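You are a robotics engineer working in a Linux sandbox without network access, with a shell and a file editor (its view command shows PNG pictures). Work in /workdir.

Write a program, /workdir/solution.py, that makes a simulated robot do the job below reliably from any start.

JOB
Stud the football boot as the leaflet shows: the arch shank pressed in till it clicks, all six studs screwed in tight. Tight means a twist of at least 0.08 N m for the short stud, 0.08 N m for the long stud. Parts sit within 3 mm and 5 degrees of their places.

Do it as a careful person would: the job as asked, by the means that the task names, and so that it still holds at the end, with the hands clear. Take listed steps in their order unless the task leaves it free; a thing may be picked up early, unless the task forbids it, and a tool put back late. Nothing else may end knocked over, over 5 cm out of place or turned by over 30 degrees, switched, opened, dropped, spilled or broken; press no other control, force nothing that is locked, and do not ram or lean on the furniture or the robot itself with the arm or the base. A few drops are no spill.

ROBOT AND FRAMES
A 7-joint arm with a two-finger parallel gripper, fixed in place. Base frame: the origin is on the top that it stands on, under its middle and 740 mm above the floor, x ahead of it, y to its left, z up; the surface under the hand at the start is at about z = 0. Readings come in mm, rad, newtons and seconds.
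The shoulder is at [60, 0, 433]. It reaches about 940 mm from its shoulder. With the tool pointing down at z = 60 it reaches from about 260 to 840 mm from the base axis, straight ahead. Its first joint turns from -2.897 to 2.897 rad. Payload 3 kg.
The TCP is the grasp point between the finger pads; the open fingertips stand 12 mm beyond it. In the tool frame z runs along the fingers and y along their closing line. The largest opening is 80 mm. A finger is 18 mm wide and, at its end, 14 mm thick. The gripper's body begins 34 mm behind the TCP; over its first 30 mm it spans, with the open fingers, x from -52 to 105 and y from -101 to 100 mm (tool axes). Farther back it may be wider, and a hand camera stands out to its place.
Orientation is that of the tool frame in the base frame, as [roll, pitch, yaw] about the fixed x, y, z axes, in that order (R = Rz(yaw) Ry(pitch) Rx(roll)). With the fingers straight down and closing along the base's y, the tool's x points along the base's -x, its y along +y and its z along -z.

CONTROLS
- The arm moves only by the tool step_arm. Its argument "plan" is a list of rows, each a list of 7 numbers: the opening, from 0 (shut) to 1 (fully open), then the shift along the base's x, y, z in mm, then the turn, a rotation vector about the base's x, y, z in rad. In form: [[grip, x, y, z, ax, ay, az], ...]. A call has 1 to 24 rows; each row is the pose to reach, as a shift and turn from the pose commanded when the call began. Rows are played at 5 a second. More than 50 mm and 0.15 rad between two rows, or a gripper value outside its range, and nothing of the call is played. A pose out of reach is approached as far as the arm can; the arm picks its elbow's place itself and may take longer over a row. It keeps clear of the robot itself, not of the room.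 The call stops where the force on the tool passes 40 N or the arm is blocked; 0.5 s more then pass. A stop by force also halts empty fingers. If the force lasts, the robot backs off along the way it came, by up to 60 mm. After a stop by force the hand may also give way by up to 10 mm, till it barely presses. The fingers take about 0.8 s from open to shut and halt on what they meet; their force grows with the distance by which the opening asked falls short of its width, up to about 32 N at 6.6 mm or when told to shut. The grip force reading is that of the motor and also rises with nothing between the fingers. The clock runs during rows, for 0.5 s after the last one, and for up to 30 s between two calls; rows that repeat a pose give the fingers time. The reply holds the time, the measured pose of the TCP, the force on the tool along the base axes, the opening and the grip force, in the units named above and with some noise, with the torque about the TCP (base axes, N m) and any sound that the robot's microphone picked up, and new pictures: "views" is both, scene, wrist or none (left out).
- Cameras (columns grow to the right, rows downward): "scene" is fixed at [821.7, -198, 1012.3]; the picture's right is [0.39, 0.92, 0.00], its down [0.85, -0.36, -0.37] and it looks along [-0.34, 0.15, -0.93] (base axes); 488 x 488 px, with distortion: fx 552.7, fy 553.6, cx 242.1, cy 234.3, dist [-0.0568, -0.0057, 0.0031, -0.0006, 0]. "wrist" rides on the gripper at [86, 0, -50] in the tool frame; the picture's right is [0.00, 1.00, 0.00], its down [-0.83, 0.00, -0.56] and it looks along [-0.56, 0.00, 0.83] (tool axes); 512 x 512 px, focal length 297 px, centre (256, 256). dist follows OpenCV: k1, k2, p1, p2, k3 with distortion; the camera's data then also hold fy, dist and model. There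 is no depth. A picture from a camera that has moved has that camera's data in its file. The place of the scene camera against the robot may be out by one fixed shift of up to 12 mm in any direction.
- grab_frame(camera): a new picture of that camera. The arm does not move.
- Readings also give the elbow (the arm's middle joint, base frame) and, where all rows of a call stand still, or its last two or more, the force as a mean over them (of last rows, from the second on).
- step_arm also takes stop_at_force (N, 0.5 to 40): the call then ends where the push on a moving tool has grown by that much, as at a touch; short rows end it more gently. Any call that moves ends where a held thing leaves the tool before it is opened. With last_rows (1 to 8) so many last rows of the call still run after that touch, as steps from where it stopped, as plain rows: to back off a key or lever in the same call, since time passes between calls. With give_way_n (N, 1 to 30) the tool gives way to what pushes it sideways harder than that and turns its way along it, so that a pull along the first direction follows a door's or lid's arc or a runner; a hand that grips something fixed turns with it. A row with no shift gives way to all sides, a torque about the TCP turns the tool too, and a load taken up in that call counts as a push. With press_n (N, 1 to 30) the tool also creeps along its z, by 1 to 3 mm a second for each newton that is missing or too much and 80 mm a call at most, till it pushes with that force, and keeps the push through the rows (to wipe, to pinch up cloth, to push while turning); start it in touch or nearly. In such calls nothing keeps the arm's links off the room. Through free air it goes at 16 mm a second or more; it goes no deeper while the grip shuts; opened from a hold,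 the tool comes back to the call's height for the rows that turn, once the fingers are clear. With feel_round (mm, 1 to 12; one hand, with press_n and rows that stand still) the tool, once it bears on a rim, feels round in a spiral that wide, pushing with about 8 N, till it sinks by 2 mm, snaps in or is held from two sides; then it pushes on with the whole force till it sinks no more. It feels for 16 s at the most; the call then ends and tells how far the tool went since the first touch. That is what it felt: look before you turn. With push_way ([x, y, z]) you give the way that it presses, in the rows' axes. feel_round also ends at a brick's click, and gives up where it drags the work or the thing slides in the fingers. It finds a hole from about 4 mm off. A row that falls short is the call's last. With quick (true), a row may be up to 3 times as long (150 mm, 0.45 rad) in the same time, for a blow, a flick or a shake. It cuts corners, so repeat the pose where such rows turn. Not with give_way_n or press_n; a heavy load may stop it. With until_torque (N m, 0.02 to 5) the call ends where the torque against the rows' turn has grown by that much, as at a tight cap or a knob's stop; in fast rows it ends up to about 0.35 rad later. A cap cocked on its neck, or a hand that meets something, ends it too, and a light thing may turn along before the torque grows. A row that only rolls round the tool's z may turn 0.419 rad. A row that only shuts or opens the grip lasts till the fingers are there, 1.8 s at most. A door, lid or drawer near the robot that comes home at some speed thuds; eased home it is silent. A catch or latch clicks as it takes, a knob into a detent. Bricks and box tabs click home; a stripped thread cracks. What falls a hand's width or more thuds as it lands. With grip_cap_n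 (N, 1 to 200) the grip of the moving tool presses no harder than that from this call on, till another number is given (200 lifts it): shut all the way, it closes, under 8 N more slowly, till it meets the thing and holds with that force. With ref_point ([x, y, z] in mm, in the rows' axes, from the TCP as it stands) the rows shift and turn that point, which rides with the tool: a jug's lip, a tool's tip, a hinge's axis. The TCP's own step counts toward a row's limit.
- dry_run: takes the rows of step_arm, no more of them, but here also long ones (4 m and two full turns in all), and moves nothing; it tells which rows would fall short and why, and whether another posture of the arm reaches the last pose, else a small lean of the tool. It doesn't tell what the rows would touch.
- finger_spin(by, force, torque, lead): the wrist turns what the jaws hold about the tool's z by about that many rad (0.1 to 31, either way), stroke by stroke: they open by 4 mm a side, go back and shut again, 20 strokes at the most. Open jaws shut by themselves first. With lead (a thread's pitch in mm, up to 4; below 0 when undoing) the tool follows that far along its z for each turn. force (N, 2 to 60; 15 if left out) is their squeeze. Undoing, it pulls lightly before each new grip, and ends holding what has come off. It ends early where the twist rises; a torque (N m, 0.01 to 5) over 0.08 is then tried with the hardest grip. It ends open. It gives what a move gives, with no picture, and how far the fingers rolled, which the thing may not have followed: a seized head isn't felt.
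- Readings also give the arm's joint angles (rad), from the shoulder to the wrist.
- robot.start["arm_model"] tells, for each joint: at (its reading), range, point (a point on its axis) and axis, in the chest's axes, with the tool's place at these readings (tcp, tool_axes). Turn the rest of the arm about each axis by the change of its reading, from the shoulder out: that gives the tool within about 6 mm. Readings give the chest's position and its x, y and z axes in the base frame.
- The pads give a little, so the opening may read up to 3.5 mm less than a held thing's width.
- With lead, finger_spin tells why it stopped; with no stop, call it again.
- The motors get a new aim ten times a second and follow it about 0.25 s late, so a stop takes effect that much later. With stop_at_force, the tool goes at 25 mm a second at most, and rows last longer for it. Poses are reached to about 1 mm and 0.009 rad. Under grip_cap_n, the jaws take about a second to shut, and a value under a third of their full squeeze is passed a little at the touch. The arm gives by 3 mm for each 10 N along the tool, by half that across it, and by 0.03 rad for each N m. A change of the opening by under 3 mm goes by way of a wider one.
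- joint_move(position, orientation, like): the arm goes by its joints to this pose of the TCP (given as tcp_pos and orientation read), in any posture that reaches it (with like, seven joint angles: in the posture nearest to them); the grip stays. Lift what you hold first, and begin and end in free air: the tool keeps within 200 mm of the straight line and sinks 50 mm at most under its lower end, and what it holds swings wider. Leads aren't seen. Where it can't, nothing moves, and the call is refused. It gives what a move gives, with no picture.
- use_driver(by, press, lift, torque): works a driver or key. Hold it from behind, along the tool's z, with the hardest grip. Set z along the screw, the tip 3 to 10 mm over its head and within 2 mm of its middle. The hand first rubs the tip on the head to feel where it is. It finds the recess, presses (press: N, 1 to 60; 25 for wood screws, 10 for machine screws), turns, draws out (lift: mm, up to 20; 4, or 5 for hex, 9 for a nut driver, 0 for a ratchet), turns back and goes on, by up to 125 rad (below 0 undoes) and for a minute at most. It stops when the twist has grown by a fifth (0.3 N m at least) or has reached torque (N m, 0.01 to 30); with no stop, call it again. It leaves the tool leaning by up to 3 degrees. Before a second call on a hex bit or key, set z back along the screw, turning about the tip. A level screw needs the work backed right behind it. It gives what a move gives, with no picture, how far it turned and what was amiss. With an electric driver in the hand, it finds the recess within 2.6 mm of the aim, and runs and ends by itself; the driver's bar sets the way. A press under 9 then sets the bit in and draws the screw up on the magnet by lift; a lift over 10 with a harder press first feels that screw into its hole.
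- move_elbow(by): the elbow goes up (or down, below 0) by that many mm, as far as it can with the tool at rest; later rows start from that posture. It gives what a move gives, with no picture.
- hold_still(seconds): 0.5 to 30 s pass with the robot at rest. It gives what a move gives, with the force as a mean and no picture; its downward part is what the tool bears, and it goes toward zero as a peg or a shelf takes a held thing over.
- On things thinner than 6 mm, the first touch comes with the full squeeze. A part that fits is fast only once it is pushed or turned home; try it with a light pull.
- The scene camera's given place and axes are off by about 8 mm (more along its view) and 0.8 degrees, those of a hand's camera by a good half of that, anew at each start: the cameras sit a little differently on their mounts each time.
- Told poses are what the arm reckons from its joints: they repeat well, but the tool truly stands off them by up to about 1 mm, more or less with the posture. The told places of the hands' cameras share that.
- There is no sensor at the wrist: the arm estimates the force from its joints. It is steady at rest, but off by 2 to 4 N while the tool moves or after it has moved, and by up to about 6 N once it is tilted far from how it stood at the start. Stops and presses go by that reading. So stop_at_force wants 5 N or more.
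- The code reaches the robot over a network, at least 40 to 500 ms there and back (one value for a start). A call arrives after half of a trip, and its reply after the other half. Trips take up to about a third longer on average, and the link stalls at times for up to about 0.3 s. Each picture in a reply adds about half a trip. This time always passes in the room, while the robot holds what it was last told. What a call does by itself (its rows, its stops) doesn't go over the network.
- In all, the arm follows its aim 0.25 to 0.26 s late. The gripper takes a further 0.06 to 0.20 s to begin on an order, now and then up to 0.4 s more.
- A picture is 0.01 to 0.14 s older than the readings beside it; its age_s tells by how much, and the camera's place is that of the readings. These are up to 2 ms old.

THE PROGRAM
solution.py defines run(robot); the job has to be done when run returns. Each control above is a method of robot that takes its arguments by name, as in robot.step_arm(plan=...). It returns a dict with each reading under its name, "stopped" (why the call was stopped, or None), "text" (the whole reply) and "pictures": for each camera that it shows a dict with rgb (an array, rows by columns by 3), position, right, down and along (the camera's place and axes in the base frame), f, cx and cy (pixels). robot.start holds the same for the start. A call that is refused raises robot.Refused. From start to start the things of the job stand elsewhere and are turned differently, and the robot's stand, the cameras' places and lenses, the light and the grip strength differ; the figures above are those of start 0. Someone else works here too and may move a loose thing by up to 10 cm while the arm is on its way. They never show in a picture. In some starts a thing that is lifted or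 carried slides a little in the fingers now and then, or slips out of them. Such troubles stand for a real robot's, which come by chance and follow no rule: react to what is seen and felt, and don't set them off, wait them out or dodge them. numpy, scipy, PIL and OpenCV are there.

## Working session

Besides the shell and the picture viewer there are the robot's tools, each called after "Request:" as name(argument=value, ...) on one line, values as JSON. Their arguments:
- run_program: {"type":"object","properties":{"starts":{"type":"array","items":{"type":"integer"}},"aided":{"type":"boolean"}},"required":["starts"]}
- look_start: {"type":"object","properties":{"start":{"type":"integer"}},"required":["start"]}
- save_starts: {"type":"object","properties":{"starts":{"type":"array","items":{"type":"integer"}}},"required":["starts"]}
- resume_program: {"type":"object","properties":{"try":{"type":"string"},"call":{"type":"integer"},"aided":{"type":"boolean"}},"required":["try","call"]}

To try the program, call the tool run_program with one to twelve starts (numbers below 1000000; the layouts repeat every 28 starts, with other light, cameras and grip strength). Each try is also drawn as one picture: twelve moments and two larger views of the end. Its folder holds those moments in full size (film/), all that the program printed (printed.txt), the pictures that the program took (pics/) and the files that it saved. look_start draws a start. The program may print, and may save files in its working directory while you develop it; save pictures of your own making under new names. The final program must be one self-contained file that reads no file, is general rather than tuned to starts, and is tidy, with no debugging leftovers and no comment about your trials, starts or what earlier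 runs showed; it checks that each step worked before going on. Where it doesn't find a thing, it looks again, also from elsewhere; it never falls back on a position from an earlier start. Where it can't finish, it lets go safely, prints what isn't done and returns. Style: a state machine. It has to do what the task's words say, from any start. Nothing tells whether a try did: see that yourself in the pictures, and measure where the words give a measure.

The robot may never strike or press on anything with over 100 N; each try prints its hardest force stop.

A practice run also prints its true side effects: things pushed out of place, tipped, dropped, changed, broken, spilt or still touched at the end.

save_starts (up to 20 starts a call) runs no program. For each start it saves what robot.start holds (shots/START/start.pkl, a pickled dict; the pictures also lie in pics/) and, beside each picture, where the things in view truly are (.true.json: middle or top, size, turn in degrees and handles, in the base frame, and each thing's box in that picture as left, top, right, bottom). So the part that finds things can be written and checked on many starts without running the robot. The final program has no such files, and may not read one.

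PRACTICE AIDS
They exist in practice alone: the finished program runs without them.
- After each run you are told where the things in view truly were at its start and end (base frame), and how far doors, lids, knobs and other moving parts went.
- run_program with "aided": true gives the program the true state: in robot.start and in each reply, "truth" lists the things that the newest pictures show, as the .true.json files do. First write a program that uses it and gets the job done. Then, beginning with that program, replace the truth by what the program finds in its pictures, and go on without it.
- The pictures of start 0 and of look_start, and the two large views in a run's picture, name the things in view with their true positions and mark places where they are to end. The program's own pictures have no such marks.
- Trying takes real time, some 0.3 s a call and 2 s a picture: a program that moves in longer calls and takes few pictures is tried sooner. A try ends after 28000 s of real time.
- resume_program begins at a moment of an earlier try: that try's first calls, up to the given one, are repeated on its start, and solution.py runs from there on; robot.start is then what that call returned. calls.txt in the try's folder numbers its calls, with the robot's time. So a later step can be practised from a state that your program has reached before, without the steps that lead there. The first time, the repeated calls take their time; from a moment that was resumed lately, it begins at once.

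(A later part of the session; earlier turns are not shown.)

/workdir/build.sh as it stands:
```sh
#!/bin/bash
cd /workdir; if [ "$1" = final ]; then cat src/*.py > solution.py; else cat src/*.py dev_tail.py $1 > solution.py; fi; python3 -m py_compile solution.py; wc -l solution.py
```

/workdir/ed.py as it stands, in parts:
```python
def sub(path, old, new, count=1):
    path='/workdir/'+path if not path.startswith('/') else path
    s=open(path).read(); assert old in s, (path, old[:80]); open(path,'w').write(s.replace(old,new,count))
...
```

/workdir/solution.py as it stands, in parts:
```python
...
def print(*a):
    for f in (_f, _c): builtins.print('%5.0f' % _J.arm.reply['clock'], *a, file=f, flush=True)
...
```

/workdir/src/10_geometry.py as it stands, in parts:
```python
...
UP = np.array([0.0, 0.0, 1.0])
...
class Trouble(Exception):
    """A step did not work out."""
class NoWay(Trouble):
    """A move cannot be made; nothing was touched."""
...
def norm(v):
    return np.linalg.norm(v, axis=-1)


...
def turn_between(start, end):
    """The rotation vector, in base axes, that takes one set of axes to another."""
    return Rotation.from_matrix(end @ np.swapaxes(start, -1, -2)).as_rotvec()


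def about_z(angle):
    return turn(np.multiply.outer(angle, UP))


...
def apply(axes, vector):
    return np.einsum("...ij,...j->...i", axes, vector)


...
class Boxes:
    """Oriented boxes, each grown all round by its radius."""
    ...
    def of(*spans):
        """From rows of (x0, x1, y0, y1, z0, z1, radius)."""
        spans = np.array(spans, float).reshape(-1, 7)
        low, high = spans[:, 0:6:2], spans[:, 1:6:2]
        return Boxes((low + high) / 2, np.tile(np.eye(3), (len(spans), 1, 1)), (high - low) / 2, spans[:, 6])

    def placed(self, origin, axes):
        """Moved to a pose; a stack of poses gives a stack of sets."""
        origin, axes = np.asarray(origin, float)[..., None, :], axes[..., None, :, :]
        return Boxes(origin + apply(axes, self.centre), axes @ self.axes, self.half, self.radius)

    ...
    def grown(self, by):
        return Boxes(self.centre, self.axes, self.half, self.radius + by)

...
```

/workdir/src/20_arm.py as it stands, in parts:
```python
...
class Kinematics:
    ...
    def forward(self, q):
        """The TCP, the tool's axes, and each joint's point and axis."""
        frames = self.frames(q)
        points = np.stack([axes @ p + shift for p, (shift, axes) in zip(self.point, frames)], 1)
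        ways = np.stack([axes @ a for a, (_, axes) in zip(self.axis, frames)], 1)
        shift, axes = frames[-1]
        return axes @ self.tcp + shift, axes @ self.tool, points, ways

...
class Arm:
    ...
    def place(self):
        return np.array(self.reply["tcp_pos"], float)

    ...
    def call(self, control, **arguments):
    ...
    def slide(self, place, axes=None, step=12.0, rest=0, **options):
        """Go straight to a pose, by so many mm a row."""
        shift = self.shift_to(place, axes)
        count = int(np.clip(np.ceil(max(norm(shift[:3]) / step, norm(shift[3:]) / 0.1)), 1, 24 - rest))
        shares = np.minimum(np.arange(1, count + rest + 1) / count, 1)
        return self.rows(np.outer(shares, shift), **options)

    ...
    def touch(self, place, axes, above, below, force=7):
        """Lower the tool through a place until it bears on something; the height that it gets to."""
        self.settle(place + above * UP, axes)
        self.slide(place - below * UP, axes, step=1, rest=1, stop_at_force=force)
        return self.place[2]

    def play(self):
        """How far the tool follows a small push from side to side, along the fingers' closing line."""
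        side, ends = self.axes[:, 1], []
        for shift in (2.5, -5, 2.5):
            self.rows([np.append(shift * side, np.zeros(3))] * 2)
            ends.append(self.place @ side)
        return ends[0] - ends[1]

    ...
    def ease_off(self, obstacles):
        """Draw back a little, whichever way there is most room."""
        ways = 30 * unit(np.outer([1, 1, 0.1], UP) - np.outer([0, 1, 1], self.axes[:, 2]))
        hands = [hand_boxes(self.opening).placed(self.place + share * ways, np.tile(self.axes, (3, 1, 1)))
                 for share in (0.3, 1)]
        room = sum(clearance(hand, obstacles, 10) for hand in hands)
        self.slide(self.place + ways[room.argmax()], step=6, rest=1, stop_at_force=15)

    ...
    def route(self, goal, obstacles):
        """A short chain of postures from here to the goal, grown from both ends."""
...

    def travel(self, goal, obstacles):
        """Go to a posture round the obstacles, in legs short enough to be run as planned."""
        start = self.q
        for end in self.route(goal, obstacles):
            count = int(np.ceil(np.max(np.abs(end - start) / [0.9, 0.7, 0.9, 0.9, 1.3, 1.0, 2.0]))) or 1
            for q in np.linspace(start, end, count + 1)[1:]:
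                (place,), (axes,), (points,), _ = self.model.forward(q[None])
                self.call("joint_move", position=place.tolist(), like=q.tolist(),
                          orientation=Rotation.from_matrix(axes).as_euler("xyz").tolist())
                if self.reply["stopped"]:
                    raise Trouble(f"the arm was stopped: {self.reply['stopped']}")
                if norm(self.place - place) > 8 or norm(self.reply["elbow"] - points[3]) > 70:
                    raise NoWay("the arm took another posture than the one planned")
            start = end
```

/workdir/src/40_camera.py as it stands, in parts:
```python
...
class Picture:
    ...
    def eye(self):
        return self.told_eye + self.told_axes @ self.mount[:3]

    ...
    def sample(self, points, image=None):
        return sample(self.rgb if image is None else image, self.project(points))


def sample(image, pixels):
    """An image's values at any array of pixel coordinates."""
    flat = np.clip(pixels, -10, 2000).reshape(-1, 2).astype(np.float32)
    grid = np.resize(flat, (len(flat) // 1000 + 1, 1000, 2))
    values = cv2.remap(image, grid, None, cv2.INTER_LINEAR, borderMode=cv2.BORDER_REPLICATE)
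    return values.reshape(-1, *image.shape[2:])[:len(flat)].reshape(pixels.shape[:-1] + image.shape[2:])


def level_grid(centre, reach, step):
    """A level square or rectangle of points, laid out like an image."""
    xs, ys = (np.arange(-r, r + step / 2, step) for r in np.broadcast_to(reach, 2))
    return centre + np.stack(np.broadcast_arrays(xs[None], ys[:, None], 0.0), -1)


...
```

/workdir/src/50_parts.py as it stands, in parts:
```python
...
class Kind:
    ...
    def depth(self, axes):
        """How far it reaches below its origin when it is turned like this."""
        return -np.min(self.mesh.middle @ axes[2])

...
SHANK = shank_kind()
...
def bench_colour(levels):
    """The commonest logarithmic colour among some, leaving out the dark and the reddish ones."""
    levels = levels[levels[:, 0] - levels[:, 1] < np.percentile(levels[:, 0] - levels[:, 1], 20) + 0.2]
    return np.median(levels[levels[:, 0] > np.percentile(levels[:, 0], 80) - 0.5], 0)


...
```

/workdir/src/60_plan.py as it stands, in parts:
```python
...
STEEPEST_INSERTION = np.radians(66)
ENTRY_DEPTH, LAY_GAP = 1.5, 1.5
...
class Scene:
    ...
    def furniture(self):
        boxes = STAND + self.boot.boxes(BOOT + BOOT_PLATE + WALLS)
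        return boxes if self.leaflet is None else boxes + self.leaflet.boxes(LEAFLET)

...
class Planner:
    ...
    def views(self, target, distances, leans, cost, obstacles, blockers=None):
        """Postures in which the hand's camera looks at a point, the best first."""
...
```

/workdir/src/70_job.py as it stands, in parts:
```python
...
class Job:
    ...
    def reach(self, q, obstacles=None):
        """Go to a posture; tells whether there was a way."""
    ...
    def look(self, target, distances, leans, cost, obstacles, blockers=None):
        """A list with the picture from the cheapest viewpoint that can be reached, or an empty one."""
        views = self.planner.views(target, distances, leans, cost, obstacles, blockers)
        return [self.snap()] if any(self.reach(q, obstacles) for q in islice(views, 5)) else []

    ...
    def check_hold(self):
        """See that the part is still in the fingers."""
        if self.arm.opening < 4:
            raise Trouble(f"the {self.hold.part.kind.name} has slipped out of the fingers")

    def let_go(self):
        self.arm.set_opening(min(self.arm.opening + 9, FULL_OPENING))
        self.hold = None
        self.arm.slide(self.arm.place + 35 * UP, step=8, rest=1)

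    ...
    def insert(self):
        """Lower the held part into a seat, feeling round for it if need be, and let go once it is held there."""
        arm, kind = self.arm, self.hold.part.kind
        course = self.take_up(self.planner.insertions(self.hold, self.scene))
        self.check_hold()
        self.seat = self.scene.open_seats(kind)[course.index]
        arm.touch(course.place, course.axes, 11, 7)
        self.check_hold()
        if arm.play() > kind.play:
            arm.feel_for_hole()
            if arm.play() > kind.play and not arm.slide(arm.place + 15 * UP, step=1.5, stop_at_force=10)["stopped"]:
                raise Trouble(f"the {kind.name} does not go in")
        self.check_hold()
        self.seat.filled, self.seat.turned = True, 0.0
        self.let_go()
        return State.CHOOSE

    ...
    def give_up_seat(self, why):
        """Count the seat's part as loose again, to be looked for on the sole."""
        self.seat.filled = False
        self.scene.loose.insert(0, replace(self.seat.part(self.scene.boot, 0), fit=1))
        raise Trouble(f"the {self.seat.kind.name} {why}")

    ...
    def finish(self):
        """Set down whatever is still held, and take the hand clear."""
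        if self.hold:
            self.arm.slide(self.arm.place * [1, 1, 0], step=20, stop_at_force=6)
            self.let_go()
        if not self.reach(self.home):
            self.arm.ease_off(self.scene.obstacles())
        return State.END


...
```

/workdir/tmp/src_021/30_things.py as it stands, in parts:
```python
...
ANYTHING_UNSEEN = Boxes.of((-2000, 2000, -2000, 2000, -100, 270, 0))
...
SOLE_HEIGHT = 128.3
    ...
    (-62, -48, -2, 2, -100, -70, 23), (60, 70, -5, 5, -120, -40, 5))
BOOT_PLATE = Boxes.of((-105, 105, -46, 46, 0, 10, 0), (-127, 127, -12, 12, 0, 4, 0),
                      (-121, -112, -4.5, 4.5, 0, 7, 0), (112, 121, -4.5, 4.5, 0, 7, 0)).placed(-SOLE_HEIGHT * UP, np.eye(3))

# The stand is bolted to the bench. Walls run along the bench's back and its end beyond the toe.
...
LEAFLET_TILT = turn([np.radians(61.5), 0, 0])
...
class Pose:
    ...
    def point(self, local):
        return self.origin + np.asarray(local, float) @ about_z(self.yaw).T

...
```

```bash
cd /workdir && for s in 204 207; do echo == $s; grep -v "found\|  pick" runs/028_start$s/notes.txt | cut -c1-170; done; grep -l "pop" runs/02[3-8]_start*/notes.txt
```

```text
== 204
   51 survey 1 leaf [ 14.9 182.5] -0.7 l-132,57:13 s40,94:12 s136,92:12 s445,33:11 s86,-130:11 a441,388:7 l-33,-149:5 a-135,-172:4
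   60 ABSENT arch shank [ 441.3  388.8 -116.8] t0 7 T none
  100 HEARD ['slide', 'touch', 'insert'] ['heard: snap'] snap
  104 HEARD ['play', 'insert', 'run'] ['heard: pop'] pop
  106 HEARD ['play', 'insert', 'run'] ['heard: snap'] snap
  110   in [-27.2    0.95] clicked True
  121   pressed, clicks 1
  183   in [26. 27.] clicked True
  367   tight after 37.5
  418   in [73.15 21.05] clicked True
  605   tight after 37.6
  671   in [ 26.  -26.2] clicked True
  852   tight after 37.3
  904   in [ 73.15 -24.2 ] clicked True
 1085   tight after 38.0
 1174   in [-78.5   20.95] clicked True
 1463   tight after 38.8
 1513   in [-78.5  -21.35] clicked True
 1783   tight after 37.6
 1786 END done 7 troubles 0 surveys 1 calls 606 real 1148 cpu 56 mem 284
== 207
   59 survey 1 leaf [ 63.5 146.9] -3.5 s41,89:14 s133,95:12 s111,-1:12 s163,-62:12 l-139,-155:7 l43,-133:2 a313,296:1 l-354,38:-2
   73 ABSENT arch shank [ 313.4  296.5 -117.1] t0 1 T none
   99 survey 2 leaf [ 64.4 148.3] -3.3 l-588,176:20 l-588,341:20 l-588,291:20 l-588,389:19 l-588,104:19 l-588,137:19 l-588,257:19 l-138,-152:18 l-588,218:18 s111,-1:14 s1
  142 HEARD ['slide', 'touch', 'insert'] ['heard: snap'] snap
  146 HEARD ['play', 'insert', 'run'] ['heard: pop'] pop
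  147 HEARD ['play', 'insert', 'run'] ['heard: snap'] snap
  153   in [-27.2    0.95] clicked True
  172   pressed, clicks 1
  233   in [26. 27.] clicked True
  410   tight after 37.4
  470   in [73.15 21.05] clicked True
  646   tight after 37.5
  678 PUSH
  697 STOP 240 ['slide', 'make_room', 'run', 'run']  row 12: F changed by as much as was asked [ 38.7 217.6  11.5] [ 0.5  0.8  0.4  2.   0.8  0.1 -1.5]
  725 survey 3 leaf [ 63.5 158.4] -4.3 s41,89:14 s163,-62:12 l-139,-155:9 l43,-133:8 l-291,-164:-2 l-291,-146:-2
  745 PUSH
  763 STOP 274 ['slide', 'make_room', 'run', 'run']  row 15: F changed by as much as was asked [ 42.9 233.2  11.1] [ 0.4  0.8  0.5  2.   0.3  0.  -1.1]
  792 survey 4 leaf [ 62.9 176.9] -5.8 l-141,-152:15 s41,89:14 s163,-62:13 l43,-130:10 a288,211:8 l-75,183:-1
  863   in [ 26.  -26.2] clicked True
 1047   tight after 37.2
 1109   in [ 73.15 -24.2 ] clicked True
 1301   tight after 37.4
 1368   in [-78.5   20.95] clicked True
 1656   tight after 37.3
 1712   in [-78.5  -21.35] clicked True
 1992   tight after 37.1
 1994 END done 7 troubles 0 surveys 4 calls 677 real 1239 cpu 91 mem 340
runs/024_start153/notes.txt
runs/024_start154/notes.txt
runs/024_start155/notes.txt
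runs/024_start157/notes.txt
runs/024_start158/notes.txt
runs/024_start159/notes.txt
runs/024_start164/notes.txt
runs/028_start204/notes.txt
runs/028_start207/notes.txt
```

```bash
cd /workdir && cp -r src tmp/src_028 && cat > tmp/p1.py <<'E'
import sys; sys.path.insert(0,'/workdir')
from ed import *
s=open('/workdir/src/20_arm.py').read()
i=s.index('    def travel(self, goal, obstacles):')
s=s[:i]+'''    def run_leg(self, q, halvings=2):
        """One move by the joints. With a part in the hand a long one may be refused; it is then run in halves."""
        (place,), (axes,), (points,), _ = self.model.forward(q[None])
        try:
            self.call("joint_move", position=place.tolist(), like=q.tolist(),
                      orientation=Rotation.from_matrix(axes).as_euler("xyz").tolist())
        except NoWay:
            if not halvings:
                raise
            for half in ((self.q + q) / 2, q):
                self.run_leg(half, halvings - 1)
        if self.reply["stopped"]:
            raise Trouble(f"the arm was stopped: {self.reply['stopped']}")
        if norm(self.place - place) > 8 or norm(self.reply["elbow"] - points[3]) > 70:
            raise NoWay("the arm took another posture than the one planned")

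    def travel(self, goal, obstacles):
        """Go to a posture round the obstacles, in legs short enough to be run as planned."""
        start = self.q
        for end in self.route(goal, obstacles):
            count = int(np.ceil(np.max(np.abs(end - start) / [0.9, 0.7, 0.9, 0.9, 1.3, 1.0, 2.0]))) or 1
            for q in np.linspace(start, end, count + 1)[1:]:
                self.run_leg(q)
            start = end


'''
open('/workdir/src/20_arm.py','w').write(s)
sub('/workdir/src/70_job.py','''        arm.touch(course.place, course.axes, 11, 7)
        self.check_hold()
        if arm.play() > kind.play:
''','''        arm.touch(course.place, course.axes, 11, 7)
        self.check_hold()
        if not (kind is SHANK and arm.clicked) and arm.play() > kind.play:
''')
sub('/workdir/src/70_job.py','''        self.seat.filled = False
        self.scene.loose.insert''','''        self.seat.filled = False
        self.arm.clicked &= self.seat.kind is not SHANK
        self.scene.loose.insert''')
sub('/workdir/src/70_job.py','''        """Set down whatever is still held, and take the hand clear."""
        if self.hold:
            self.arm.slide(self.arm.place * [1, 1, 0], step=20, stop_at_force=6)
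            self.let_go()
        if not self.reach(self.home):
            self.arm.ease_off(self.scene.obstacles())
''','''        """Set down whatever is still held, and take the hand clear, to high over the boot."""
        if self.hold:
            self.arm.slide(self.arm.place * [1, 1, 0], step=20, stop_at_force=6)
            self.let_go()
        obstacles = self.scene.obstacles()
        perches = self.planner.views(self.scene.boot.origin, [250, 300], [10, 22, 34],
                                     lambda looks, _: 8 * looks[:, 2], obstacles)
        if not any(self.reach(q) for q in [*islice(perches, 3), self.home]):
            self.arm.ease_off(obstacles)
''')
E
python3 tmp/p1.py && tail -c 200 tmp/src_028/20_arm.py | od -c | tail -3; ./build.sh; cat src/40_camera.py src/50_parts.py src/55_survey.py
```

```text
0000260                                           s   t   a   r   t    
0000300   =       e   n   d  \n  \n  \n
0000310
1768 solution.py
# --------------------------------------------------------------------------------------------------
# Seeing: pictures, the boot and the camera's mount
# --------------------------------------------------------------------------------------------------

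class Picture:
    """A camera's picture. Its mount is the shared correction of the told camera pose."""

    def __init__(self, data, mount, fingers=None):
        self.rgb = data["rgb"].astype(np.float32)
        self.told_eye = np.array(data["position"], float)
        self.told_axes = np.array([data["right"], data["down"], data["along"]], float).T
        self.focal, self.centre = data["f"], np.array([data["cx"], data["cy"]]) - 0.5
        self.mount = mount
        self.unhidden = np.pad(np.ones(np.array(self.rgb.shape[:2]) - 4, np.uint8), 2)
        if fingers is not None:
            self.unhidden[-40:] = 0
            for corners in self.project(fingers.corners()):
                cv2.fillConvexPoly(self.unhidden, cv2.convexHull(corners.astype(np.int32)), 0)

    @property
    def eye(self):
        return self.told_eye + self.told_axes @ self.mount[:3]

    @property
    def axes(self):
        return self.told_axes @ turn(self.mount[3:])

    def project(self, points):
        seen = (points - self.eye) @ self.axes
        return self.centre + self.focal * seen[..., :2] / np.maximum(seen[..., 2:], 1e-3)

    def on_level(self, pixels, height):
        """Where the rays through these pixels meet a level plane."""
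        flat = (np.asarray(pixels, float) - self.centre) / self.focal
        rays = np.concatenate([flat, np.ones_like(flat[..., :1])], -1) @ self.axes.T
        return self.eye + rays * (height - self.eye[2]) / np.minimum(rays[..., 2:], -1e-3)

    def shows(self, points, blockers=None):
        shown = self.sample(points, self.unhidden) > 0
        if blockers is not None:
            shown[shown] = ~blockers.hide(self.eye, points[shown])
        return shown

    def sample(self, points, image=None):
        return sample(self.rgb if image is None else image, self.project(points))


def sample(image, pixels):
    """An image's values at any array of pixel coordinates."""
    flat = np.clip(pixels, -10, 2000).reshape(-1, 2).astype(np.float32)
    grid = np.resize(flat, (len(flat) // 1000 + 1, 1000, 2))
    values = cv2.remap(image, grid, None, cv2.INTER_LINEAR, borderMode=cv2.BORDER_REPLICATE)
    return values.reshape(-1, *image.shape[2:])[:len(flat)].reshape(pixels.shape[:-1] + image.shape[2:])


def level_grid(centre, reach, step):
    """A level square or rectangle of points, laid out like an image."""
    xs, ys = (np.arange(-r, r + step / 2, step) for r in np.broadcast_to(reach, 2))
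    return centre + np.stack(np.broadcast_arrays(xs[None], ys[:, None], 0.0), -1)


def disc(radius):
    size = 2 * int(radius) + 1
    return cv2.getStructuringElement(cv2.MORPH_ELLIPSE, (size, size))


def blur(image, sigma):
    return cv2.GaussianBlur(image, (0, 0), sigma)


def match_sole(picture, centre, reach, step, yaws):
    """The pose at which the sole's pattern (pale, with slot and rings) fits best, and how well."""
    grid = level_grid(centre, reach + 115, step)
    blue = blur(picture.sample(grid)[..., 2], 0.6)
    shown = picture.shows(grid).astype(np.float32)
    flat = level_grid(np.zeros(3), 115, 0.5)
    outline = np.round((SOLE_OUTLINE + 115) * 2).astype(np.int32)
    sole = cv2.fillPoly(np.zeros(flat.shape[:2], np.float32), [outline], 1.0)
    dark = (np.abs(flat - SLOT)[..., :2] < SLOT_HALF).all(-1) | (norm(flat[..., None, :] - SOCKETS).min(-1) < 6.5)
    pattern = blur(np.dstack([cv2.dilate(sole, disc(8)), np.where(dark, 0.15, 0.65 + 0.35 * sole)]), step * 1.6)
    window = level_grid(np.zeros(3), step * (115 // step), step)
    best = (-1.0, None)
    for yaw in yaws:
        weight, shade = sample(pattern.astype(np.float32), ((window @ about_z(yaw))[..., :2] + 115) * 2).transpose(2, 0, 1)
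        weight = weight / weight.sum()
        shade = shade - np.sum(weight * shade)
        mean, power, seen = (cv2.filter2D(image, -1, weight) for image in (blue, blue * blue, shown))
        spread = np.sqrt((np.maximum(power - mean * mean, 0) + 25) * np.sum(weight * shade * shade))
        fit = cv2.filter2D(blue, -1, weight * shade) / spread * (seen > 0.9)
        at = np.unravel_index(fit.argmax(), fit.shape)
        if fit[at] > best[0]:
            best = (fit[at], Pose(grid[at], yaw))
    return best


def find_boot(picture):
    """The boot's pose as one picture shows it, or None."""
    centre = picture.on_level(picture.centre, SOLE_HEIGHT)
    _, boot = match_sole(picture, centre, 450, 4.0, np.radians(np.arange(0, 360, 6)))
    fit, boot = match_sole(picture, boot.origin, 10, 1.5, boot.yaw + np.radians(np.arange(-6, 7, 1.5)))
    return boot if fit > 0.68 else None


def ring_pixel(picture, guess, reach):
    """The pixel of the middle of a socket's ring that lies within reach of a guess, or None."""
    step = 0.25
    grid = level_grid(guess, RING_RADIUS + reach + 3, step)
    if not picture.shows(grid[::8, ::8]).all():
        return None
    blue = picture.sample(grid)[..., 2]
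    pale = cv2.morphologyEx(blur(blue, 3), cv2.MORPH_CLOSE, disc(8 / step))
    for share in (0.62, 0.75, 0.87):
        dark = (blue < share * pale).astype(np.uint8)
        for outline in cv2.findContours(dark, cv2.RETR_EXTERNAL, cv2.CHAIN_APPROX_NONE)[0]:
            moments = cv2.moments(outline)
            if abs(np.sqrt(moments["m00"] / np.pi) * step - RING_RADIUS) < 0.8:
                middle = np.array([moments["m10"], moments["m01"]]) / moments["m00"]
                if norm(outline[:, 0] - middle).std() * step < 0.35:
                    return picture.project(grid[0, 0] + step * np.append(middle, 0))
    return None


def calibrate(pictures, boot, mount):
    """Fit the boot's pose and the camera's mount (in place) to the sockets; also counts the sightings."""
    for reach in (11, 4):
        sightings = [(picture, socket, ring_pixel(picture, boot.point(socket), reach))
                     for picture in pictures for socket in SOCKETS]
        sightings = [s for s in sightings if s[2] is not None]

        def misses(values):
            mount[:] = values[4:]
            pose = Pose(values[:3], values[3])
            seen = [picture.project(pose.point(socket)) - pixel for picture, socket, pixel in sightings]
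            return np.concatenate(seen + [mount / [20, 20, 20, 0.04, 0.04, 0.04], [(values[2] - SOLE_HEIGHT) / 5]])

        fit = least_squares(misses, np.concatenate([boot.origin, [boot.yaw], mount]), loss="soft_l1", f_scale=0.4,
                            x_scale=[1, 1, 1, 0.01, 1, 1, 1, 0.004, 0.004, 0.004])
        left = norm(misses(fit.x)[:-7].reshape(-1, 2))
        boot = Pose(fit.x[:3], fit.x[3])
    return boot, int(np.sum(left < 0.8))


def find_leaflet(pictures, boot):
    """The pose behind the boot at which the leaflet's print fits the pictures best, or None."""
    sheet = level_grid(np.array([0, 135, 0]), (202.5, 127.5), 15)[::-1].reshape(-1, 3) @ LEAFLET_TILT.T
    shades = [blur(picture.rgb.mean(-1), 3.5) for picture in pictures]

    def centred(values, weight):
        return (values - (values * weight).sum(-1, keepdims=True) / (weight.sum(-1, keepdims=True) + 1)) * weight

    def score(trials):
        points = boot.point(trials[:, None] * [1, 1, 0] + apply(about_z(trials[:, 2])[:, None], sheet) - SOLE_HEIGHT * UP)
        agreement, total = 0, 300
        for picture, shade in zip(pictures, shades):
            shown = picture.shows(points)
            seen, drawn = centred(picture.sample(points, shade), shown), centred(LEAFLET_PRINT.ravel(), shown)
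            count = shown.sum(-1) * (shown.sum(-1) > 80)
            agreement, total = agreement - count * (unit(seen) * unit(drawn)).sum(-1), total + count
        return agreement / total

    trials = combinations(np.arange(-180, 181, 20.0), np.arange(90, 261, 15.0), np.radians(np.arange(-30, 31, 6)))
    (x, y, yaw), fit = climb(score, np.stack(trials, -1), [10, 8, 0.05])
    return Pose(boot.point([x, y, 0]) * [1, 1, 0], boot.yaw + yaw) if fit > 0.35 else None


# --------------------------------------------------------------------------------------------------
# The loose parts: their shapes, finding them on the bench and measuring how they lie
# --------------------------------------------------------------------------------------------------

class Mesh:
    """Short edges of a solid: where two faces meet, how plainly that shows, and the area beside them."""

    def __init__(self, rings, creases):
        """From closed outlines stacked along z, the first and last of them shrunk to a point."""
        rings = np.array(rings, float)
        around, along = np.roll(rings, -1, 1) - rings, np.diff(rings, axis=0)
        normal, nothing = unit(np.cross(around[1:] + around[:-1], along)), np.zeros(along.shape[:2])
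        sets = [((rings + around / 2)[1:-1], around[1:-1], np.stack([normal[:-1], normal[1:]], -2),
                 nothing[1:] + np.array(creases)[:, None], nothing[1:])]
        for share in (1 / 6, 1 / 2, 5 / 6):
            area = norm(np.cross(around[:-1] * (1 - share) + around[1:] * share, along / 3))
            sets.append((rings[:-1] + share * along, along / 3, np.stack([normal, np.roll(normal, 1, 1)], -2),
                         nothing, area))
        self.middle, self.span, self.faces, self.crease, self.area = (
            np.concatenate([array.reshape(-1, *array.shape[2:]) for array in arrays]) for arrays in zip(*sets))


@dataclass(eq=False)
class Kind:
    """A kind of part. Its z axis points up once it is fitted, and its origin is where it is gripped."""
    name: str
    mesh: Mesh
    body: Boxes
    rests: np.ndarray       # the tilts at which it can lie
    colour: np.ndarray      # how its colour differs from the bench's
    steepnesses: tuple      # the angles from the vertical, in degrees, from which its rests are told apart
    least_fit: float        # the score from which it counts as seen
    handicaps: tuple        # by how much the fit for each rest has to beat the upright one
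    foot: float             # how far it reaches below its origin
    home: float             # how deep its foot goes into the sole
    deepest_grip: float     # how near to the TCP its origin may be held
    play: float             # the most that it moves sideways in its seat
    pitch: float = 0.0

    @property
    def top(self):
        return self.mesh.middle[:, 2].max()

    def depth(self, axes):
        """How far it reaches below its origin when it is turned like this."""
        return -np.min(self.mesh.middle @ axes[2])

    def tint(self, shade):
        """How much of its colour there is in a shade, which is the logarithm of a colour over the bench's."""
        return np.clip(shade @ self.colour, 0, 1)


STUD_RADIUS, STUD_FOOT, STUD_UNDERSIDE, STEM_RADIUS = 8.8, 10.4, 3.7, 2.7


def stud_kind(name, crown, crown_rest, colour, **traits):
    """A stud from the (radius, height, crease) of its crown's circles, and the tilt at which it lies on that."""
    angles = np.radians(np.arange(0, 360, 15))
    profile = [(0, -STUD_FOOT, 0), (STEM_RADIUS, -STUD_FOOT, 1), (STEM_RADIUS, -STUD_UNDERSIDE, 0.5),
               (STUD_RADIUS, -STUD_UNDERSIDE, 1), (STUD_RADIUS, 4.2, 0.2), *crown]
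    rings = [np.stack([r * np.cos(angles), r * np.sin(angles), h + 0 * angles], -1) for r, h, _ in profile]
    return Kind(name, Mesh(rings, [crease for _, _, crease in profile[1:-1]]),
                Boxes.of((-2, 2, -2, 2, -3, crown[-1][1] - 7, 7)), np.radians([0, 180, 90, crown_rest, 42]),
                np.array(colour, np.float32), foot=STUD_FOOT, home=6.5, deepest_grip=6.0, play=1.0, **traits)


def shank_kind():
    angles = np.radians([15, 45, 75])
    quarter = np.concatenate([[[26, 1.2]], [20, 2.5] + 6 * np.stack([np.cos(angles), np.sin(angles)], -1),
                              [[x, 8.5] for x in (18, 14, 10, 6, 2)]])
    half = np.concatenate([quarter, quarter[::-1] * [-1, 1]])
    outline = np.pad(np.concatenate([half, -half]), ((0, 0), (0, 1)))
    rings = [0 * outline - 6 * UP, outline - 6 * UP, outline + 6 * UP, 0 * outline + 6 * UP]
    return Kind("arch shank", Mesh(rings, [0.3, 0.3]), Boxes.of((-26, 26, -8.5, 8.5, -6, 6, 0)), np.radians([0, 90]),
                np.array([-0.8, -0.8, 0], np.float32), steepnesses=(55, 50, 10, 45, 30), least_fit=310,
                handicaps=(0, 4), foot=6.0, home=4.0, deepest_grip=11.0, play=3.0)


SHANK = shank_kind()
SHORT_STUD = stud_kind("short stud", [(8.2, 4.3, 0), (6.9, 7.2, 0), (5.4, 8.4, 0), (0, 9.2, 0)], 107, [1.2, -1.2, 0],
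                       steepnesses=(72, 72, 45, 72, 10), least_fit=40, handicaps=(0, 10, 20, 20, 16), pitch=0.8)
LONG_STUD = stud_kind("long stud", [(8.3, 4.3, 0), (5.8, 11.7, 1), (3.5, 12.3, 0), (0, 12.5, 0)], 113, [-5, 0, 5],
                      steepnesses=(55, 50, 10, 45, 30), least_fit=25, handicaps=(0, 15, 15, 15, 15), pitch=1.0)


@dataclass(eq=False)
class Part:
    kind: Kind
    centre: np.ndarray
    axes: np.ndarray
    fit: float = 0.0

    @property
    def boxes(self):
        return self.kind.body.placed(self.centre, self.axes)


def lying(yaw, tilt):
    """The axes of a part that is rolled about its x axis and then turned."""
    return about_z(yaw) @ turn([tilt, 0, 0])


def bench_colour(levels):
    """The commonest logarithmic colour among some, leaving out the dark and the reddish ones."""
    levels = levels[levels[:, 0] - levels[:, 1] < np.percentile(levels[:, 0] - levels[:, 1], 20) + 0.2]
    return np.median(levels[levels[:, 0] > np.percentile(levels[:, 0], 80) - 0.5], 0)


class Evidence:
    """A picture's edges and tints at one scale (in mm at a place), for scoring a part's poses."""

    def __init__(self, picture, kind, place, scale):
        self.picture, self.kind = picture, kind
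        sigma = max(scale * picture.focal / norm(place - picture.eye), 0.7)
        level = blur(np.log(picture.rgb + 12), sigma)
        down, right = (sigma * slope for slope in np.gradient(level, axis=(0, 1)))
        shown = picture.unhidden.astype(np.float32)
        self.edges = np.dstack([(right * right).mean(-1), (right * down).mean(-1), (down * down).mean(-1), shown])
        shade = level - bench_colour(picture.sample(level_grid(place, 40 if kind is SHANK else 24, 2), level).reshape(-1, 3))
        self.tint = (kind.tint(shade) - 0.5) * shown
        if kind is LONG_STUD:
            self.tint = np.minimum(self.tint, np.maximum(shade[..., 0] + 0.9, 0))

    def slopes(self, centres, middle, span):
        """How strong the picture's edges are across and along some short lines, and how long these look."""
        picture = self.picture
        way = picture.project(centres[0] + middle + span / 2) - picture.project(centres[0] + middle - span / 2)
        u, v = unit(way).T
        uu, uv, vv, shown = np.moveaxis(picture.sample(centres[:, None] + middle, self.edges), -1, 0)
        across = np.maximum(uu * v * v - 2 * uv * u * v + vv * u * u, 0)
        strengths = np.log1p(np.sqrt([across, np.maximum(uu + vv - across, 0)]) / 0.015)
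        return *(strengths * shown), shown * norm(way) * norm(picture.eye - centres[0]) / picture.focal

    def score(self, centres, axes):
        """For each centre: the outline, knurling and colour that the picture bears out, less what it does not."""
        kind, mesh = self.kind, self.kind.mesh
        to_eye = unit((self.picture.eye - centres.mean(0)) @ axes - mesh.middle)
        facing = np.sum(mesh.faces * to_eye[:, None], -1)
        height, middle, span = mesh.middle[:, 2], mesh.middle @ axes.T, mesh.span @ axes.T
        stem = (norm(mesh.middle[:, :2]) < STEM_RADIUS + 0.01) & (height < 0) & (kind is not SHANK)
        passing = mesh.middle + to_eye * (-STUD_UNDERSIDE - height[:, None]) / np.maximum(to_eye[:, 2:], 1e-3)
        seen = ~(stem & (to_eye[:, 2] > 0) & (norm(passing[:, :2]) < STUD_RADIUS))
        weight = seen * np.where(facing.min(1) > 0, mesh.crease, facing.max(1) > 0)
        area = seen * mesh.area * np.maximum(facing[:, 0], 0)

        across, along, length = self.slopes(centres, middle[weight > 0], span[weight > 0])
        score = (across - 0.7 * along - 0.35) * length @ weight[weight > 0]
        knurled = (area > 0) & (facing[:, 0] > 0.4) & (np.abs(height) < 4) & (np.abs(mesh.faces[:, 0, 2]) < 0.1)
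        if kind is not SHANK:
            across, along, _ = self.slopes(centres, middle[knurled], span[knurled])
            score += 0.5 * (across - along) @ area[knurled]
        if kind is SHORT_STUD:
            plain = (area > 0) & (facing[:, 0] > 0.5) & ~knurled & ~stem & (np.abs(height - 4.25) > 0.3)
            across, along, _ = self.slopes(centres, middle[plain], span[plain])
            score += (0.1 - 0.2 * np.maximum(across, along)) @ area[plain]
        if kind is LONG_STUD:
            skyward = (2 * facing[:, :1] * mesh.faces[:, 0] - to_eye) @ axes[2]
            area = area * np.clip(0.5 + 3 * skyward, 0, 1)
        tint = self.picture.sample(centres[:, None] + middle[area > 0], self.tint)
        on_stem = np.maximum(tint, 0) * (-3 if kind is SHORT_STUD else 1)
        return score + 0.6 * np.where(stem[area > 0], on_stem, tint) @ area[area > 0]

    def score_near(self, centre, axes):
        """The score of a pose, allowing for the small error in the camera's place."""
        return climb(lambda centres: self.score(centres, axes) - 6 * norm(centres - centre) ** 2,
                     centre[None], [0.6, 0.6, 0.6], rounds=4)[1]


def score_poses(evidence, centres, angles, axes_at):
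    """Mean scores over the pictures, for centres and turns that are given by one angle each."""
    scores = np.zeros(len(centres))
    for angle in np.unique(angles):
        scores[angles == angle] = np.mean([e.score(centres[angles == angle], axes_at(angle)) for e in evidence], 0)
    return scores


def fit_part(kind, pictures, guess, floors=(0.0,)):
    """The best fit to the pictures for each way in which the part can rest near a guess, the best first."""
    coarse, fine = ([Evidence(picture, kind, guess, scale) for picture in pictures] for scale in (0.9, 0.3))
    fits, shifts = [], np.arange(-12, 12.1, 1.5)
    for tilt, handicap in zip(kind.rests, kind.handicaps):
        def score(trials, evidence=fine):
            return score_poses(evidence, trials[:, :3], trials[:, 3], lambda yaw: lying(yaw, tilt))

        turning = kind is SHANK or np.sin(tilt) > 0.1
        yaws = np.radians(np.arange(0, 180, 8) if kind is SHANK else np.arange(0, 360, 20) if turning else [0])
        heights = np.array(floors) + kind.depth(lying(0, tilt))
        trials = np.stack(combinations(guess[0] + shifts, guess[1] + shifts, heights, yaws), -1)
        best, _ = climb(score, trials[np.argsort(-score(trials, coarse))[:200]], [0.8, 0.8, 0, 0.12 * turning])
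        centre, axes = best[:3], lying(best[3], tilt)
        fits.append(Part(kind, centre, axes, np.mean([e.score_near(centre, axes) for e in fine]) - handicap))
    return sorted(fits, key=lambda part: -part.fit)


def refit_part(part, picture):
    """The part as one more picture shows it, allowing for a small shift."""
    evidence = Evidence(picture, part.kind, part.centre, 0.3)
    shifts = np.arange(-5, 5.1, 0.5)
    centre, fit = climb(lambda centres: evidence.score(centres, part.axes) - 0.5 * norm(centres - part.centre) ** 2,
                        part.centre + np.stack(combinations(shifts, shifts, [0]), -1), [0.25, 0.25, 0], rounds=2)
    return Part(part.kind, centre, part.axes, fit)


class BenchMap:
    """Several pictures merged into one view of the bench from above, in the boot's axes."""
    STEP = 1.5

    def __init__(self, pictures, boot, blockers):
        middle, reach = (BENCH_HIGH + BENCH_LOW) / 2, (BENCH_HIGH - BENCH_LOW) / 2 - 12
        self.boot = boot
        self.grid = boot.point(level_grid(np.append(middle, 12 - boot.origin[2]), reach, self.STEP))
        layers = np.ma.stack([self.layer(picture, blockers) for picture in pictures])
        merged = np.dstack([np.ma.median(layers[..., channel], 0).filled(0) for channel in range(4)])
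        self.shade, self.contrast = merged[..., :3], merged[..., 3]

    def layer(self, picture, blockers):
        """One picture's shades and fine contrast, masked where it does not show the bench."""
        shown = picture.shows(self.grid, blockers)
        level = np.log(picture.sample(self.grid) + 12)
        filled = np.where(shown[..., None], level, np.median(level[shown], 0) if shown.any() else 0)
        bench = cv2.medianBlur((filled[::3, ::3] * 45).astype(np.uint8), 33).astype(np.float32) / 45
        shade = level - cv2.resize(bench, shown.shape[::-1])
        grey = shade.mean(-1)
        contrast = blur(np.abs(blur(grey, 0.7) - blur(grey, 3)) * shown, 3)
        return np.ma.array(np.dstack([shade, contrast]), mask=np.dstack([~shown] * 4))

    def patches(self, mask, thinnest):
        """The rectangles round a mask's patches, as (centre, axes, length, width)."""
        mask = cv2.morphologyEx(mask.astype(np.uint8), cv2.MORPH_CLOSE, disc(3))
        mask = cv2.morphologyEx(mask, cv2.MORPH_OPEN, disc(thinnest / 2 / self.STEP))
        for outline in cv2.findContours(mask, cv2.RETR_EXTERNAL, cv2.CHAIN_APPROX_NONE)[0]:
            middle, sides, angle = cv2.minAreaRect(outline)
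            axes = about_z(self.boot.yaw + np.radians(angle + 90 * (sides[1] > sides[0])))
            yield sample(self.grid, np.array(middle)), axes, (max(sides) + 1) * self.STEP, (min(sides) + 1) * self.STEP

    def holders(self):
        """Boxes round the wooden stud holders."""
        red, green, blue = np.moveaxis(self.shade, -1, 0)
        wood = (red - blue > 0.3) & (red - green < 0.6)
        return sum((Boxes.of((-length / 2, length / 2, -width / 2, width / 2, 0, HOLDER_HEIGHT, 0))
                    .placed(centre * [1, 1, 0], axes) for centre, axes, length, width in self.patches(wood, 26)),
                   Boxes.of())

    def parts(self, fixtures):
        """What may be parts, the likeliest first; a fit below zero means that it is doubtful."""
        apart = np.array([fixtures.distance(row * [1, 1, 0] + 3 * UP).min(-1) for row in self.grid])
        red = self.shade[..., 0] - self.shade[..., 1] > 0.6
        found = [Part(SHORT_STUD, centre, np.eye(3), 14 - abs(length - 18))
                 for centre, _, length, _ in self.patches(red, 7) if length < 45]
        dark = (self.shade[..., 0] < -0.55) & ~red & (apart > 3)
        found += [Part(SHANK, centre, axes, 11 - abs(length - 53) - abs(width - 18))
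                  for centre, axes, length, width in self.patches(dark, 9) if 25 < length < 90 and width < 45]
        silver = blur(LONG_STUD.tint(self.shade) * (self.shade[..., 0] > -0.7), 2) * self.contrast * (apart > 5)
        for row, column in np.argwhere((silver == cv2.dilate(silver, disc(10))) & (silver > 0.015)):
            spot = self.grid[row, column]
            on_other = any(part.fit > 0 and part.kind is not LONG_STUD and part.boxes.distance(spot).min() < 7
                           for part in found)
            found.append(Part(LONG_STUD, spot, np.eye(3), 200 * (silver[row, column] * (not on_other) - 0.034)))
        return sorted(found, key=lambda part: -part.fit)
```

```bash
cd /workdir && awk 'length>120{print FILENAME":"FNR": "length": "$0}' src/*.py; ./build.sh final; python3 -m pyflakes solution.py 2>&1 | head; python3 - <<'E'
import re,collections,ast
s=open('/workdir/solution.py').read()
c=collections.Counter(re.findall(r'[A-Za-z_]\w*',re.sub(r'""".*?"""|#.*','',s,flags=0)))
t=ast.parse(s); names=set()
for n in ast.walk(t):
    if isinstance(n,(ast.FunctionDef,ast.ClassDef)): names.add(n.name)
    if isinstance(n,ast.Name) and isinstance(n.ctx,ast.Store): names.add(n.id)
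    if isinstance(n,ast.Attribute) and isinstance(n.ctx,ast.Store): names.add(n.attr)
    if isinstance(n,ast.arg): names.add(n.arg)
print([n for n in names if c[n]<2])
E
```

```text
src/30_things.py:23: 124:                       (-121, -112, -4.5, 4.5, 0, 7, 0), (112, 121, -4.5, 4.5, 0, 7, 0)).placed(-SOLE_HEIGHT * UP, np.eye(3))
src/40_camera.py:84: 123:         weight, shade = sample(pattern.astype(np.float32), ((window @ about_z(yaw))[..., :2] + 115) * 2).transpose(2, 0, 1)
src/40_camera.py:152: 122:         points = boot.point(trials[:, None] * [1, 1, 0] + apply(about_z(trials[:, 2])[:, None], sheet) - SOLE_HEIGHT * UP)
src/50_parts.py:119: 125:         shade = level - bench_colour(picture.sample(level_grid(place, 40 if kind is SHANK else 24, 2), level).reshape(-1, 3))
src/60_plan.py:26: 121:         return f"{self.kind.name} at the {row}, on the side {'towards' if self.spot[1] > 0 else 'away from'} the leaflet"
src/60_plan.py:183: 121:             costs += 2 * (norm(places - failed.place) < 25) * np.exp(-(norm(turn_between(axes, failed.axes)) / 0.3) ** 2)
src/60_plan.py:262: 121:         slack = np.where(clear.any(2), 0.1 * np.abs(x) + 0.04 * (offsets[..., 2] - z[0] + 2) ** 2 + 0.1 * higher, np.inf)
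src/60_plan.py:284: 129:             fits = turnable & (np.abs(upright_lean) < STEEPEST_INSERTION) & ((kind is not SHANK) | (np.abs(held[:, 1, 1]) > 0.9))
src/60_plan.py:293: 132:         return end_lean, np.array([kind.depth(a) for a in after]) + LAY_GAP, np.where((kind is SHANK) & (skew > 0.3), np.inf, costs)
src/60_plan.py:303: 121:         places = pushed.leaflet.point(np.stack([side, high, 0 * side], -1) @ LEAFLET_TILT.T) + np.outer(standoff, normal)
src/70_job.py:117: 122:         seen = self.look(scene.boot.origin, [300, 350, 420], [10, 22, 34], lambda looks, far: far / 100 + 8 * looks[:, 2],
src/70_job.py:134: 121:             pictures += self.look(scene.boot.point(np.append(spot + shift, 0)) * [1, 1, 0], [420, 470, 540], [8, 20, 34],
1692 solution.py
python3.13: No module named pyflakes
['choose', 'mark', 'search_sole', 'inspect', '__add__', 'lay_down', 'make_room', 'finish', 'survey', 'recover']
```

```bash
cd /workdir && cat > tmp/p2.py <<'E'
import sys; sys.path.insert(0,'/workdir')
from ed import *
S='/workdir/src/'
sub(S+'30_things.py','''BOOT_PLATE = Boxes.of((-105, 105, -46, 46, 0, 10, 0), (-127, 127, -12, 12, 0, 4, 0),
                      (-121, -112, -4.5, 4.5, 0, 7, 0), (112, 121, -4.5, 4.5, 0, 7, 0)).placed(-SOLE_HEIGHT * UP, np.eye(3))''',
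'''BOOT_PLATE = Boxes.of(
    (-105, 105, -46, 46, 0, 10, 0), (-127, 127, -12, 12, 0, 4, 0),
    (-121, -112, -4.5, 4.5, 0, 7, 0), (112, 121, -4.5, 4.5, 0, 7, 0)).placed(-SOLE_HEIGHT * UP, np.eye(3))''')
sub(S+'40_camera.py','''        weight, shade = sample(pattern.astype(np.float32), ((window @ about_z(yaw))[..., :2] + 115) * 2).transpose(2, 0, 1)
''','''        turned = ((window @ about_z(yaw))[..., :2] + 115) * 2
        weight, shade = sample(pattern.astype(np.float32), turned).transpose(2, 0, 1)
''')
sub(S+'40_camera.py','''        points = boot.point(trials[:, None] * [1, 1, 0] + apply(about_z(trials[:, 2])[:, None], sheet) - SOLE_HEIGHT * UP)
''','''        feet = trials[:, None] * [1, 1, 0] - SOLE_HEIGHT * UP
        points = boot.point(feet + apply(about_z(trials[:, 2])[:, None], sheet))
''')
sub(S+'50_parts.py','''        shade = level - bench_colour(picture.sample(level_grid(place, 40 if kind is SHANK else 24, 2), level).reshape(-1, 3))
''','''        around = level_grid(place, 40 if kind is SHANK else 24, 2)
        shade = level - bench_colour(picture.sample(around, level).reshape(-1, 3))
''')
sub(S+'60_plan.py','''        return f"{self.kind.name} at the {row}, on the side {'towards' if self.spot[1] > 0 else 'away from'} the leaflet"
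''','''        side = "towards" if self.spot[1] > 0 else "away from"
        return f"{self.kind.name} at the {row}, on the side {side} the leaflet"
''')
sub(S+'60_plan.py','''            costs += 2 * (norm(places - failed.place) < 25) * np.exp(-(norm(turn_between(axes, failed.axes)) / 0.3) ** 2)
''','''            alike = np.exp(-(norm(turn_between(axes, failed.axes)) / 0.3) ** 2)
            costs += 2 * alike * (norm(places - failed.place) < 25)
''')
sub(S+'60_plan.py','''        slack = np.where(clear.any(2), 0.1 * np.abs(x) + 0.04 * (offsets[..., 2] - z[0] + 2) ** 2 + 0.1 * higher, np.inf)
''','''        slack = 0.1 * np.abs(x) + 0.04 * (offsets[..., 2] - z[0] + 2) ** 2 + 0.1 * higher
        slack[~clear.any(2)] = np.inf
''')
sub(S+'60_plan.py','''            fits = turnable & (np.abs(upright_lean) < STEEPEST_INSERTION) & ((kind is not SHANK) | (np.abs(held[:, 1, 1]) > 0.9))
''','''            across = (kind is not SHANK) | (np.abs(held[:, 1, 1]) > 0.9)
            fits = turnable & across & (np.abs(upright_lean) < STEEPEST_INSERTION)
''')
sub(S+'60_plan.py','''        return end_lean, np.array([kind.depth(a) for a in after]) + LAY_GAP, np.where((kind is SHANK) & (skew > 0.3), np.inf, costs)
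''','''        costs[(kind is SHANK) & (skew > 0.3)] = np.inf
        return end_lean, np.array([kind.depth(axes) for axes in after]) + LAY_GAP, costs
''')
sub(S+'60_plan.py','''        places = pushed.leaflet.point(np.stack([side, high, 0 * side], -1) @ LEAFLET_TILT.T) + np.outer(standoff, normal)
''','''        on_sheet = pushed.leaflet.point(np.stack([side, high, 0 * side], -1) @ LEAFLET_TILT.T)
        places = on_sheet + np.outer(standoff, normal)
''')
sub(S+'70_job.py','''        seen = self.look(scene.boot.origin, [300, 350, 420], [10, 22, 34], lambda looks, far: far / 100 + 8 * looks[:, 2],
                         ANYTHING_UNSEEN + scene.furniture().grown(30))
''','''        seen = self.look(scene.boot.origin, [300, 350, 420], [10, 22, 34],
                         lambda looks, far: far / 100 + 8 * looks[:, 2], ANYTHING_UNSEEN + scene.furniture().grown(30))
''')
sub(S+'70_job.py','''            pictures += self.look(scene.boot.point(np.append(spot + shift, 0)) * [1, 1, 0], [420, 470, 540], [8, 20, 34],
''','''            target = scene.boot.point(np.append(spot + shift, 0)) * [1, 1, 0]
            pictures += self.look(target, [420, 470, 540], [8, 20, 34],
''')
E
python3 tmp/p2.py; awk 'length>120{print FILENAME":"FNR": "length": "$0}' src/*.py; ./build.sh
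```

```text
1779 solution.py
```

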